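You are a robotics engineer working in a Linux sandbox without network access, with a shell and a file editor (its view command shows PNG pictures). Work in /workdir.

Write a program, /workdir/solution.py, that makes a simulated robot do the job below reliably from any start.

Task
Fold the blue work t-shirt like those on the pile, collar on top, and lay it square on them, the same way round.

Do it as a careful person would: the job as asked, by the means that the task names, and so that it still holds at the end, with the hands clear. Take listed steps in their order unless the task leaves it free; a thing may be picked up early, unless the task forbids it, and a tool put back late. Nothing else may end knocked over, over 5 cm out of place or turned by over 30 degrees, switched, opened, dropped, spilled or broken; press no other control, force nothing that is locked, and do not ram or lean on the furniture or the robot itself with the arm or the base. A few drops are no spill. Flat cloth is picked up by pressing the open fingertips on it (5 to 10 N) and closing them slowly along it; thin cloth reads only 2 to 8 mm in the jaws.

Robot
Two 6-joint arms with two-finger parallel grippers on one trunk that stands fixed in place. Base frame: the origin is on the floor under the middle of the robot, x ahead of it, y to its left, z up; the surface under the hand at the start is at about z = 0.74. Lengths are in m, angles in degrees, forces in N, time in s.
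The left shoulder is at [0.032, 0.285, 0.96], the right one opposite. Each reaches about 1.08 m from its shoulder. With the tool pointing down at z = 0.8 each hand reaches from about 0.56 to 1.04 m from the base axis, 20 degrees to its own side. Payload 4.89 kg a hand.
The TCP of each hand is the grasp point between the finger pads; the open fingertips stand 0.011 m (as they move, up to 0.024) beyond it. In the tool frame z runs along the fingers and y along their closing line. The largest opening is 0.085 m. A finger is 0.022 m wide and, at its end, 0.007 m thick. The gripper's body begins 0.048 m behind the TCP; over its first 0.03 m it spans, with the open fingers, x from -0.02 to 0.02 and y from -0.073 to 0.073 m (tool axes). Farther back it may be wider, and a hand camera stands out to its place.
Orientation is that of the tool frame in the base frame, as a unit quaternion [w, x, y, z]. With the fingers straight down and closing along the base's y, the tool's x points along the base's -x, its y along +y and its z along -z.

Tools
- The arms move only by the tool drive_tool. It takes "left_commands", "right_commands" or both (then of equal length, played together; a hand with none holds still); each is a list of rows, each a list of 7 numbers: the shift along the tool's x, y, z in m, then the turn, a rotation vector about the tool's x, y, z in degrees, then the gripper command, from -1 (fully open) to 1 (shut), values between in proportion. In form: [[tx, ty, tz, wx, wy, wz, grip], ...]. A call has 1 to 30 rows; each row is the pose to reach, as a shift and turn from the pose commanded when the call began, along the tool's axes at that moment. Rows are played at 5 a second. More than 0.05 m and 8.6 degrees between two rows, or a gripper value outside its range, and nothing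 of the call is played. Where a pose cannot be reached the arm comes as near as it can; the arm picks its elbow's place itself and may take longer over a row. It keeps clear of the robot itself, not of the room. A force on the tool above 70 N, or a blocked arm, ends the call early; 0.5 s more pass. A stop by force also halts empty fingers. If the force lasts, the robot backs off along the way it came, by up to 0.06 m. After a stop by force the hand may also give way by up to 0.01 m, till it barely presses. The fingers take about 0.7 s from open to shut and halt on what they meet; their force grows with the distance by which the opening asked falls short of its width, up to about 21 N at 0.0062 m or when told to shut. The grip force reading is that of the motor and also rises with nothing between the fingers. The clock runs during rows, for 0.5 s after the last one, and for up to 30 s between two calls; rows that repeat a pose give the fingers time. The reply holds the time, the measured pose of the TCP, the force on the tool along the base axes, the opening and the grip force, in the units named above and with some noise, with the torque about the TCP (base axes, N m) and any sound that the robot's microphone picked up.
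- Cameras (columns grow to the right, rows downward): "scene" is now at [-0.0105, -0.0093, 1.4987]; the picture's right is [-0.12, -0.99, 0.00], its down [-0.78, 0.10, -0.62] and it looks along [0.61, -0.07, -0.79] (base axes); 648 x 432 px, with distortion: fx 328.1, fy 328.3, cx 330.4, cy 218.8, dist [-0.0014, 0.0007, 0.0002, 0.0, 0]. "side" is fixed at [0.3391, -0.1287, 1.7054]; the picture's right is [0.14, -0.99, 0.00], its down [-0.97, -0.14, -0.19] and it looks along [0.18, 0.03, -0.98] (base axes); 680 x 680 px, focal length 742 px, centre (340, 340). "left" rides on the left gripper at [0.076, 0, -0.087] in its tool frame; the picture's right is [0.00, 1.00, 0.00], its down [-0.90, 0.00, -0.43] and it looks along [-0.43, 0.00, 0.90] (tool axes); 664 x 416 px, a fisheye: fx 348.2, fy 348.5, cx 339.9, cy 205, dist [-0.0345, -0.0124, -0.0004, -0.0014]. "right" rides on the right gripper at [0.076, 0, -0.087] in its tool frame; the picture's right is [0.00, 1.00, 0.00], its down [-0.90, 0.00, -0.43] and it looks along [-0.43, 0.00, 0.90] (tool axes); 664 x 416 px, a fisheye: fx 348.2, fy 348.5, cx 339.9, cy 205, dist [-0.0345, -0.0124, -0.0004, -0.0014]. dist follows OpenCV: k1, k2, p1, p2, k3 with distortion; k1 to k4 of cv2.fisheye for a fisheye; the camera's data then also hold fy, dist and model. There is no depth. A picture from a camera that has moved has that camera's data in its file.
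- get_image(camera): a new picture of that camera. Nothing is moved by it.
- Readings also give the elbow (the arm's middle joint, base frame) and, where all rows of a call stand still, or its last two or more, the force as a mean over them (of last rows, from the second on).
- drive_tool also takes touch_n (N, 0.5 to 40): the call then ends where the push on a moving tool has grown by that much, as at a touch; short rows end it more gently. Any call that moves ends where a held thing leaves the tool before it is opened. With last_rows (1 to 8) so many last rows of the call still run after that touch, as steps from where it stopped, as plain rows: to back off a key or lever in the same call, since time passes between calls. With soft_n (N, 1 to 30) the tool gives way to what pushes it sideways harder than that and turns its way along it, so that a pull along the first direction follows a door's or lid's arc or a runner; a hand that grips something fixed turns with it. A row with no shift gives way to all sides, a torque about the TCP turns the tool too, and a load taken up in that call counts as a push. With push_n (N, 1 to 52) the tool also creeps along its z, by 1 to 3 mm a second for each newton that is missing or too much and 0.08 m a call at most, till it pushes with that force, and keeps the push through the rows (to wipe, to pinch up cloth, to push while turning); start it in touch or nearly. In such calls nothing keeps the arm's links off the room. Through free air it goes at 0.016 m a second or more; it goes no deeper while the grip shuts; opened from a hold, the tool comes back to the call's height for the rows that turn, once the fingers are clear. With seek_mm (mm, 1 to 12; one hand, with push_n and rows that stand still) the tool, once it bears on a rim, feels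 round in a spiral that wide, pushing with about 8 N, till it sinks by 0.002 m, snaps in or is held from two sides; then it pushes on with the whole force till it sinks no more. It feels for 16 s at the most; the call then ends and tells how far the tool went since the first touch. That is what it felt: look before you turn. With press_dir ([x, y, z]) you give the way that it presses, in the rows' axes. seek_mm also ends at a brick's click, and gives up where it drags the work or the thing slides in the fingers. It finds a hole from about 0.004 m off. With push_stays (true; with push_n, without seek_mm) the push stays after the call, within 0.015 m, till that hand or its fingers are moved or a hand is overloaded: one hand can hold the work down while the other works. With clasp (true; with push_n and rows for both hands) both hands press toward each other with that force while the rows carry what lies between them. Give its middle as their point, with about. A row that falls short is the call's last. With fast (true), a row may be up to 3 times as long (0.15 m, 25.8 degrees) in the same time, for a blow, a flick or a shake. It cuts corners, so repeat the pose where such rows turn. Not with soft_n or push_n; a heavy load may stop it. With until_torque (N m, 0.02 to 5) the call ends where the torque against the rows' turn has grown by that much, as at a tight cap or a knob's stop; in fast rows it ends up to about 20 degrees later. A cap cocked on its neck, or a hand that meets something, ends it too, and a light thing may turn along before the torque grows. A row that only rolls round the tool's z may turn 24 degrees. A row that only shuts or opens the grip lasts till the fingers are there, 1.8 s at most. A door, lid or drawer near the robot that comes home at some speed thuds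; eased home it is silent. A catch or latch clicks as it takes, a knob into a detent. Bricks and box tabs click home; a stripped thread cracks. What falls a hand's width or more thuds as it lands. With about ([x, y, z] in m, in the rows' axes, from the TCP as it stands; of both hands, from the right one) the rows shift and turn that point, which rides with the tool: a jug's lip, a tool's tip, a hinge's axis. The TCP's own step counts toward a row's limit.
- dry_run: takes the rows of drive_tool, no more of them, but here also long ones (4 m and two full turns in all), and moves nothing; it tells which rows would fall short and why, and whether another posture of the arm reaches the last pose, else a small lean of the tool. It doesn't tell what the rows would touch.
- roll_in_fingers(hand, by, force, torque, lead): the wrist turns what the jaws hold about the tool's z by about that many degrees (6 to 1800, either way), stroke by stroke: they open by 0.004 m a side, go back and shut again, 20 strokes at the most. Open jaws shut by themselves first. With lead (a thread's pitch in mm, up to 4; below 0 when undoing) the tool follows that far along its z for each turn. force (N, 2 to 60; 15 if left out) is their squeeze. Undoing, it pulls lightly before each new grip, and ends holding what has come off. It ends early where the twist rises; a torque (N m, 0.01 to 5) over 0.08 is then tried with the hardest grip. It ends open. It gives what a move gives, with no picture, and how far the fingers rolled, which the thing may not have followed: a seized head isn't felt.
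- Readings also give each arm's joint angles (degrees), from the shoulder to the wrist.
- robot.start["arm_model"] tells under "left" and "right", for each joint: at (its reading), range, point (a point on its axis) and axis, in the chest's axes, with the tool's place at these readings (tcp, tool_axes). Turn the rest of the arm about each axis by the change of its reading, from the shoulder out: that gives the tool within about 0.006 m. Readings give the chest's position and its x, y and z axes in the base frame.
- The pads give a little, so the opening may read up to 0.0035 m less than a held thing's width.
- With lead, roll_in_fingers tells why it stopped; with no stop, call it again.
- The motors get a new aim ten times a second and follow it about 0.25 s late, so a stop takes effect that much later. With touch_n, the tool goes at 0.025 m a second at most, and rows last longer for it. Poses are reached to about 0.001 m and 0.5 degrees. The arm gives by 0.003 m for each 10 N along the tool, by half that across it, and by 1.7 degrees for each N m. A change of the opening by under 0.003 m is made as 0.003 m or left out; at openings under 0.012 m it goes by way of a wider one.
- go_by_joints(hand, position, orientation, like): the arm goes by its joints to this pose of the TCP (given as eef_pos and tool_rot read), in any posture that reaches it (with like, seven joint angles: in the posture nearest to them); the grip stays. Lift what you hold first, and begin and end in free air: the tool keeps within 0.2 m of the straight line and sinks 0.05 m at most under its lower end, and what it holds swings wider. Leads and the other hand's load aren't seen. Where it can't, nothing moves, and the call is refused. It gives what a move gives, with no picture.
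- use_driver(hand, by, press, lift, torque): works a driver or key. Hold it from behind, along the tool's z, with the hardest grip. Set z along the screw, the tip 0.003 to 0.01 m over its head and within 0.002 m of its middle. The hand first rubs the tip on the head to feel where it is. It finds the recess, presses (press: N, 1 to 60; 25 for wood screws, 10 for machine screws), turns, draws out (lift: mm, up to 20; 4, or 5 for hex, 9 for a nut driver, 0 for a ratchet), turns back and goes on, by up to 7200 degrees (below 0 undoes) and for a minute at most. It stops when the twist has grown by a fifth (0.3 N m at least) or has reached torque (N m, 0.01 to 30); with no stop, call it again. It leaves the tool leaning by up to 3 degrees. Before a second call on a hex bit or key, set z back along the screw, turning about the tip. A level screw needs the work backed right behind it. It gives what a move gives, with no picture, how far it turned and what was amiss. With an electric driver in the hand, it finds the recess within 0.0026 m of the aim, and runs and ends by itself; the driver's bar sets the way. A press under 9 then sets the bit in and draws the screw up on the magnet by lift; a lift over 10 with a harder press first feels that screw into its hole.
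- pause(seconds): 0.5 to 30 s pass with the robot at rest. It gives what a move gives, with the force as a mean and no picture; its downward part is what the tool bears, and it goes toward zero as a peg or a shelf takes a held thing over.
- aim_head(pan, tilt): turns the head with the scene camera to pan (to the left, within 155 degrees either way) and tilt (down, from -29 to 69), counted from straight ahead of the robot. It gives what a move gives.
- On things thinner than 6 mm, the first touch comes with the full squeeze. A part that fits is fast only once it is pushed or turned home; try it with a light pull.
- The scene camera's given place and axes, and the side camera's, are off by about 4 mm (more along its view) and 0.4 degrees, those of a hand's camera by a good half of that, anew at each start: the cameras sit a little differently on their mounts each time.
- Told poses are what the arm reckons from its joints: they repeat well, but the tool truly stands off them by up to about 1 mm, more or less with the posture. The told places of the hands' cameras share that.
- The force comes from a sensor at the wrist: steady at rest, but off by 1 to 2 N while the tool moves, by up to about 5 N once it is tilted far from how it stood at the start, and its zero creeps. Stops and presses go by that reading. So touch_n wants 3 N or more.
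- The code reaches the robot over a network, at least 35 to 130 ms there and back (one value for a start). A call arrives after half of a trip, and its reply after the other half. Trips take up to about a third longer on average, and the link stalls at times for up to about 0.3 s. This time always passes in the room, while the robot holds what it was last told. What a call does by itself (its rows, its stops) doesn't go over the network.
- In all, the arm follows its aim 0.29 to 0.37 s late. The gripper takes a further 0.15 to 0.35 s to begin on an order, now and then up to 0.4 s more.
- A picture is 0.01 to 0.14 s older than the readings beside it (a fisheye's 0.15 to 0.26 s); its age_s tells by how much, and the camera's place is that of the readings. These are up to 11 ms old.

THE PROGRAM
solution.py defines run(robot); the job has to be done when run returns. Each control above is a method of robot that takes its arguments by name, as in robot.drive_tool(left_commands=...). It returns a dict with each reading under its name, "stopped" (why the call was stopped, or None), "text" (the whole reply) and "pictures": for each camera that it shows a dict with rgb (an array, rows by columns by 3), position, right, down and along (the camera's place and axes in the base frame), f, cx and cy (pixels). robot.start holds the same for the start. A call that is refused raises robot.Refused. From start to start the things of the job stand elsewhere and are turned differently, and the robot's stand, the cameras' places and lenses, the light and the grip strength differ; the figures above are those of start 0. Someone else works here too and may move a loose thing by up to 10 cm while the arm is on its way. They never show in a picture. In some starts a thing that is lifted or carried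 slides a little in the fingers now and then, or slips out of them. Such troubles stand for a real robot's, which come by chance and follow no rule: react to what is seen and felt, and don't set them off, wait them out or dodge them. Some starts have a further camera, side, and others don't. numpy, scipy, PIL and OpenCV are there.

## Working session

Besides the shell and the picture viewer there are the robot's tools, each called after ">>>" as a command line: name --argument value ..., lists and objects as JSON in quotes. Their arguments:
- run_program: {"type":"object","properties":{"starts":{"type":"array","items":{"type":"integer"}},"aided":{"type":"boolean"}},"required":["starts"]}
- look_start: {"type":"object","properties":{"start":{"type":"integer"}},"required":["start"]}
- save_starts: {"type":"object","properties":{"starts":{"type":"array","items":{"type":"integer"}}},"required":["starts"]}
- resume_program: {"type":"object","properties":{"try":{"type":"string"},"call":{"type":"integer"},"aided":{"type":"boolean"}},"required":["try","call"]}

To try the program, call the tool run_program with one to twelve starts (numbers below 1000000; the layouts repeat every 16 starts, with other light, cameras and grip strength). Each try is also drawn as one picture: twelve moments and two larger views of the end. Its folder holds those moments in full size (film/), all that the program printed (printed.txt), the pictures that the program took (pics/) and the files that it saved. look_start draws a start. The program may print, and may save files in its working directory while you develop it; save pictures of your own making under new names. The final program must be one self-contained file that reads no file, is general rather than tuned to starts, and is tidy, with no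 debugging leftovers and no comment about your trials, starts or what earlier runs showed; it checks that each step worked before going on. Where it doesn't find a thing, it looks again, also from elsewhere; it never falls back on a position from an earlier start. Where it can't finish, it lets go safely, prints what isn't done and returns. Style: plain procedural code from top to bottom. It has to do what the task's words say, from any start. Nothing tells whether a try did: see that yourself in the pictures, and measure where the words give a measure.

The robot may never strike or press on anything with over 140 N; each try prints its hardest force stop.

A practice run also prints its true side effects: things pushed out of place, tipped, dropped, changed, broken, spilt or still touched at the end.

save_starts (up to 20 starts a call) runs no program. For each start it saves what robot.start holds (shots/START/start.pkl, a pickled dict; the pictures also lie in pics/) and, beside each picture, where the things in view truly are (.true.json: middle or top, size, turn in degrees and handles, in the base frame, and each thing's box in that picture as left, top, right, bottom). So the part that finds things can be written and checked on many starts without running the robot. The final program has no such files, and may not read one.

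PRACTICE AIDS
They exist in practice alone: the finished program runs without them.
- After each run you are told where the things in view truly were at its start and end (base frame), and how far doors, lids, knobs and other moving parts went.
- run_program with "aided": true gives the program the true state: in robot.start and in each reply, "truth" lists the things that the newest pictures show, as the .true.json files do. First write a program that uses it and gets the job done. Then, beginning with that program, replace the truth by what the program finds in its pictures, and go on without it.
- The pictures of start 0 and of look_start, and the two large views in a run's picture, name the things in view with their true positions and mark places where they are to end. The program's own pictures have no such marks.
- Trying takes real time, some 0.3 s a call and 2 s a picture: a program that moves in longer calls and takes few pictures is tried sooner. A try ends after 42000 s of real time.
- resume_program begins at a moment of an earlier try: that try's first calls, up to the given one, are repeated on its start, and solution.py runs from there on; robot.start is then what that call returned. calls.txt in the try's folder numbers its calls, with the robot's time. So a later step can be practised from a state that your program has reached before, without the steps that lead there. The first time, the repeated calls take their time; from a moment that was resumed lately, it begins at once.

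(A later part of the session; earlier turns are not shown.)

View /workdir/v/m0.png

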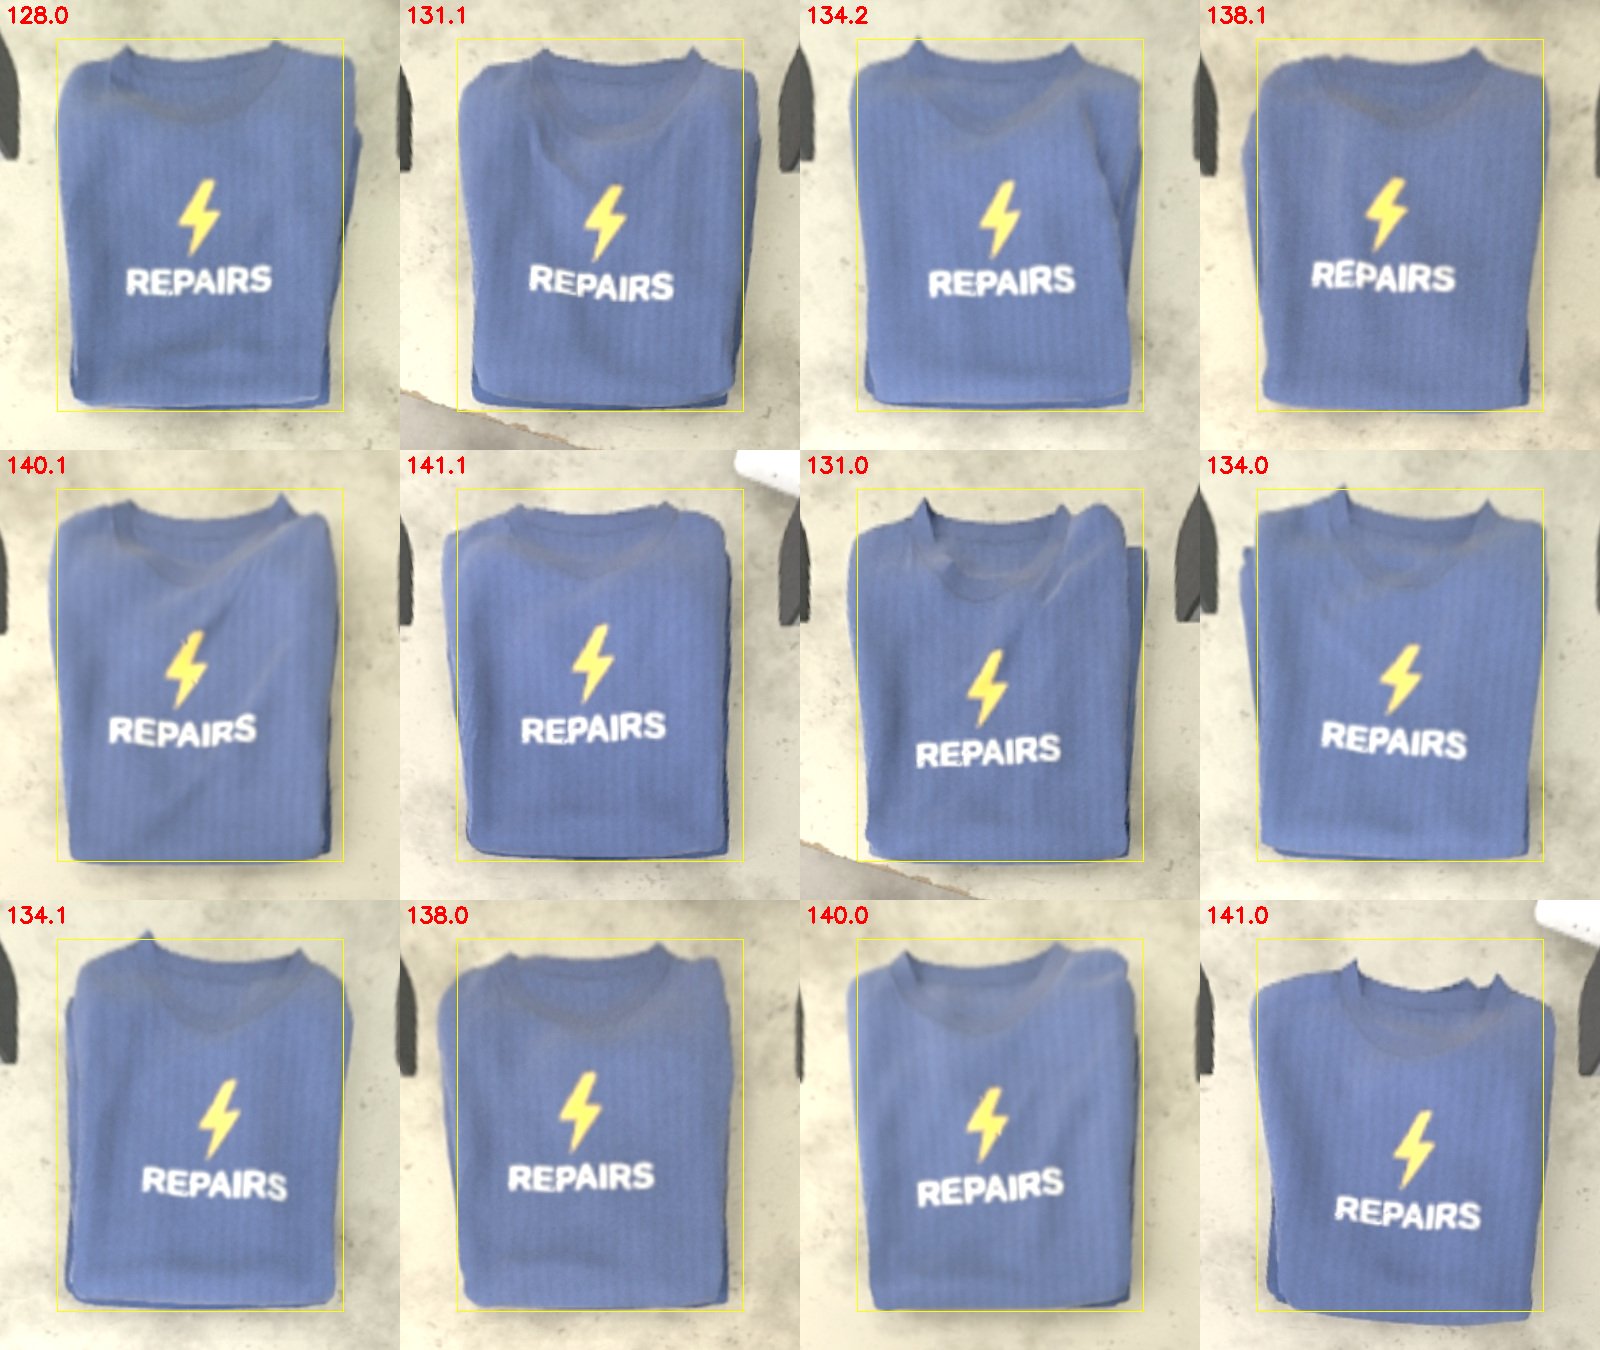

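View /workdir/v/m1.png

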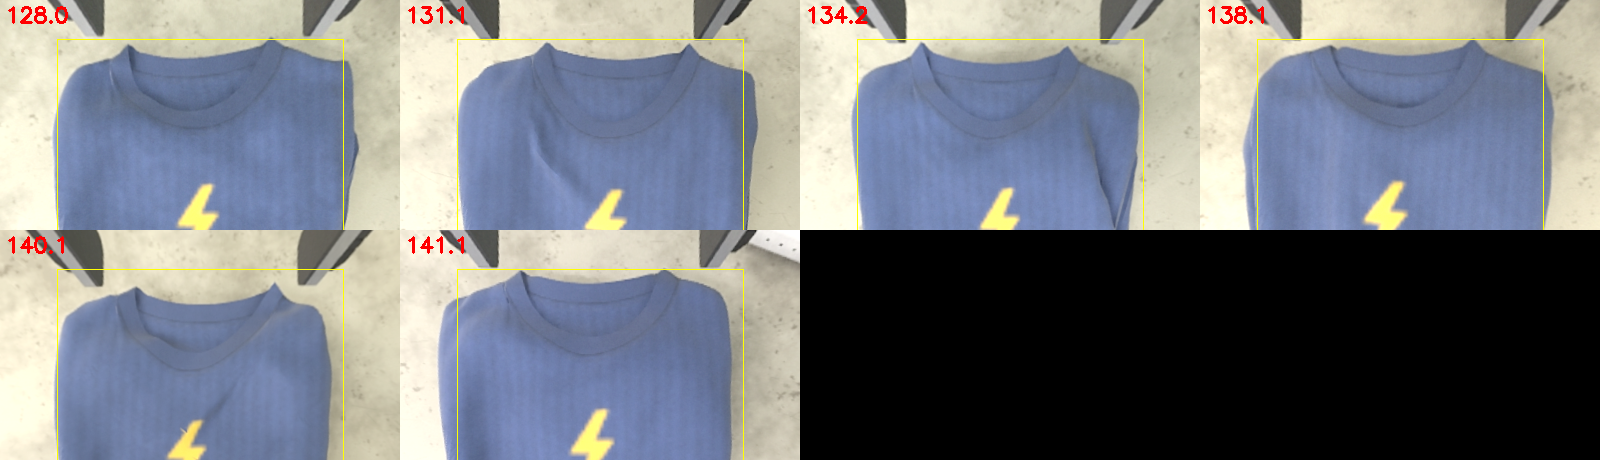

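View /workdir/v/m2.png

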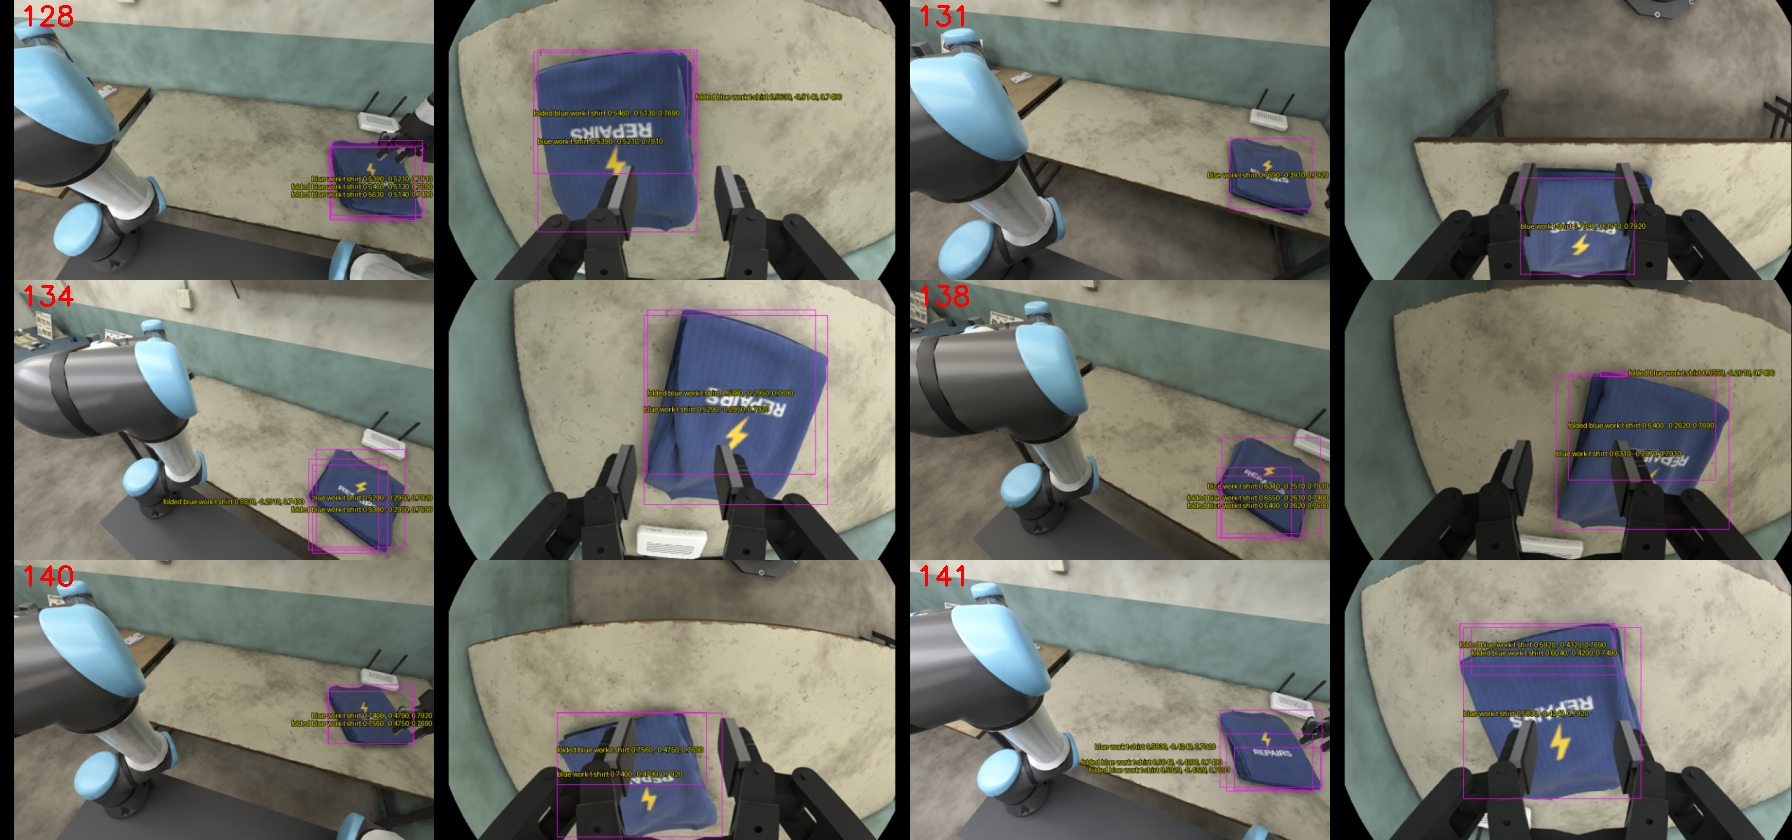

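```bash
cd /workdir && export OMP_NUM_THREADS=1 && python3 - <<'E'
import cv2, glob, os, numpy as np
for k,name in (('131','v/m0.png'),('141','v/m1.png')):
    fs=sorted(glob.glob(f'runs/039_start{k}/pics/*_scene.png'),key=lambda f:int(os.path.basename(f).split('_')[0])); print(k,len(fs))
    ims=[]
    for f in fs:
        im=cv2.resize(cv2.imread(f),(174,116),interpolation=cv2.INTER_AREA); cv2.putText(im,os.path.basename(f).split('_')[0],(2,12),0,0.4,(0,0,255),1); ims.append(im)
    C=11
    while len(ims)%C: ims.append(ims[0]*0)
    cv2.imwrite(name,np.vstack([np.hstack(ims[i:i+C]) for i in range(0,len(ims),C)]))
E
cmp solution.py old/final039.py && python3 -m py_compile solution.py && echo ok; grep -n -E "dbg|open\(|imread|imwrite|truth|pickle" solution.py; grep -n "print(" solution.py
```

```text
131 92
141 83
ok
1540:        print("Trouble:", trouble)
1551:        print("Not done: the shirt is neither folded nor on the pile.")
1565:        print("Not done: the pile may not be back in its place.")
1567:    print("The shirt lies folded on the pile." if done else "Not done: the shirt is not neatly folded on the pile.")
```

View /workdir/v/m0.png

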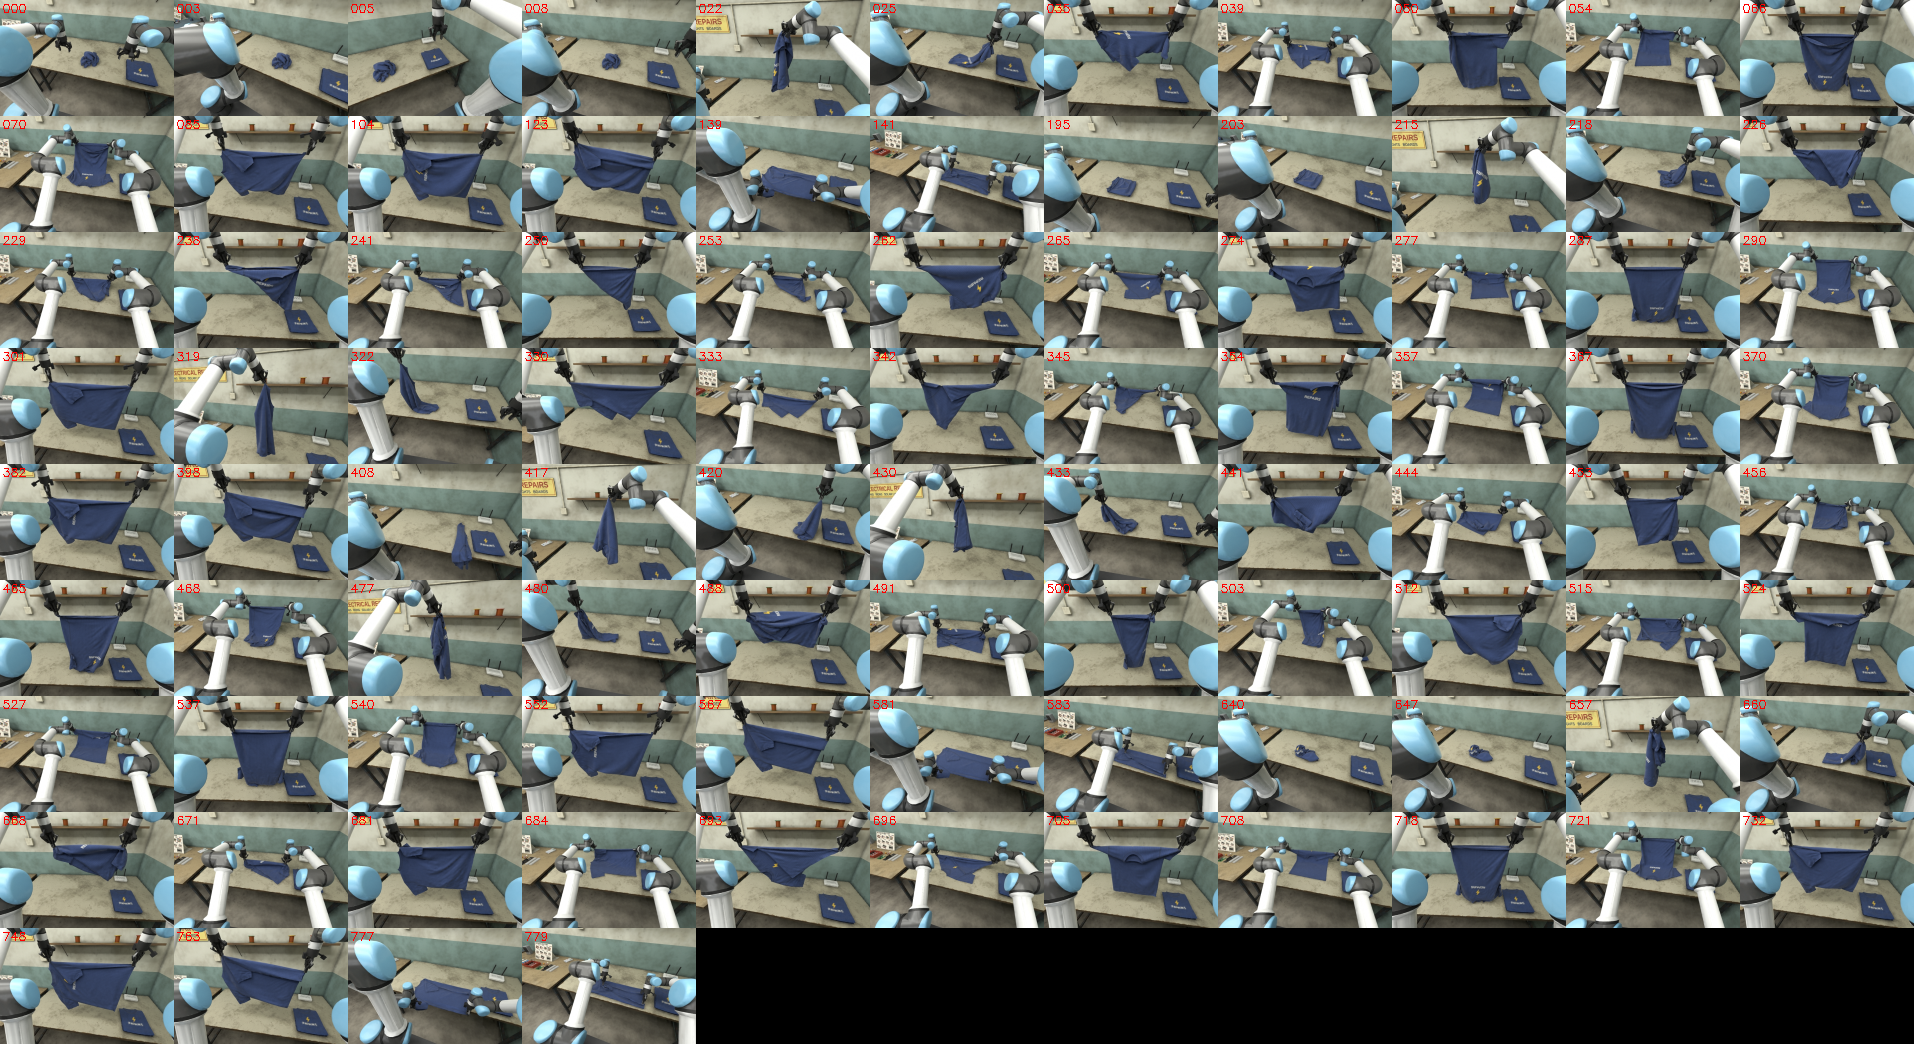

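View /workdir/v/m1.png

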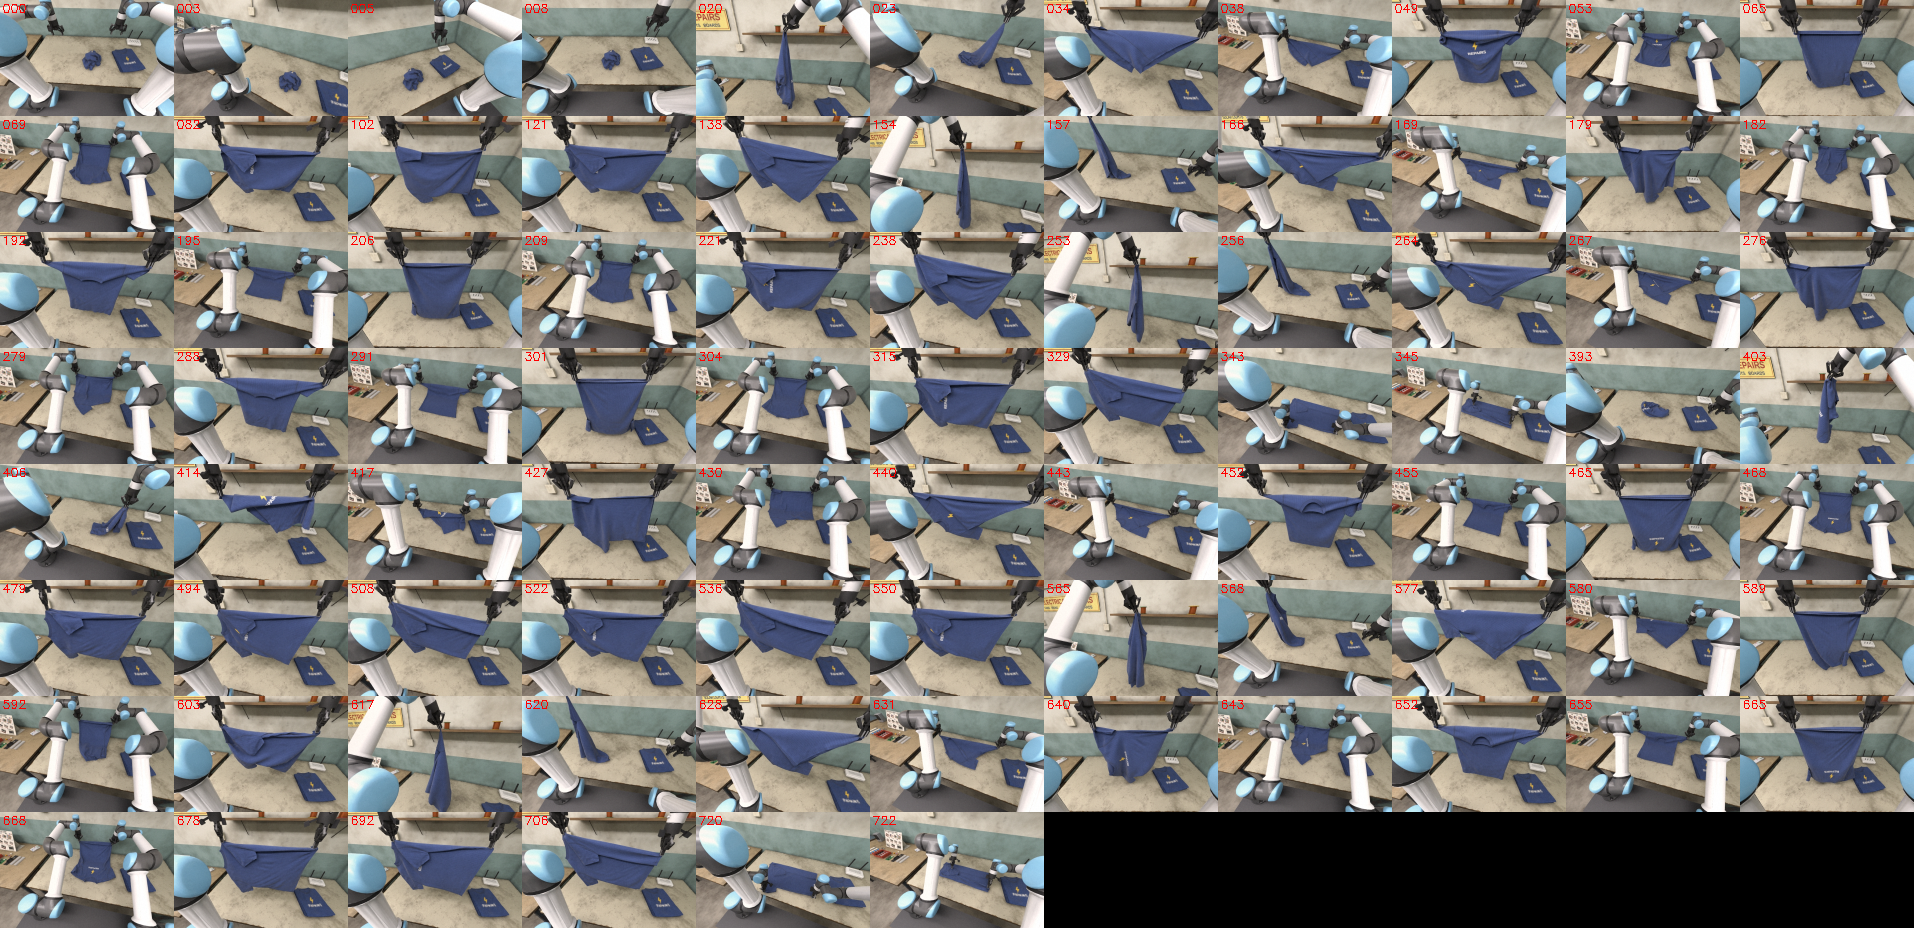

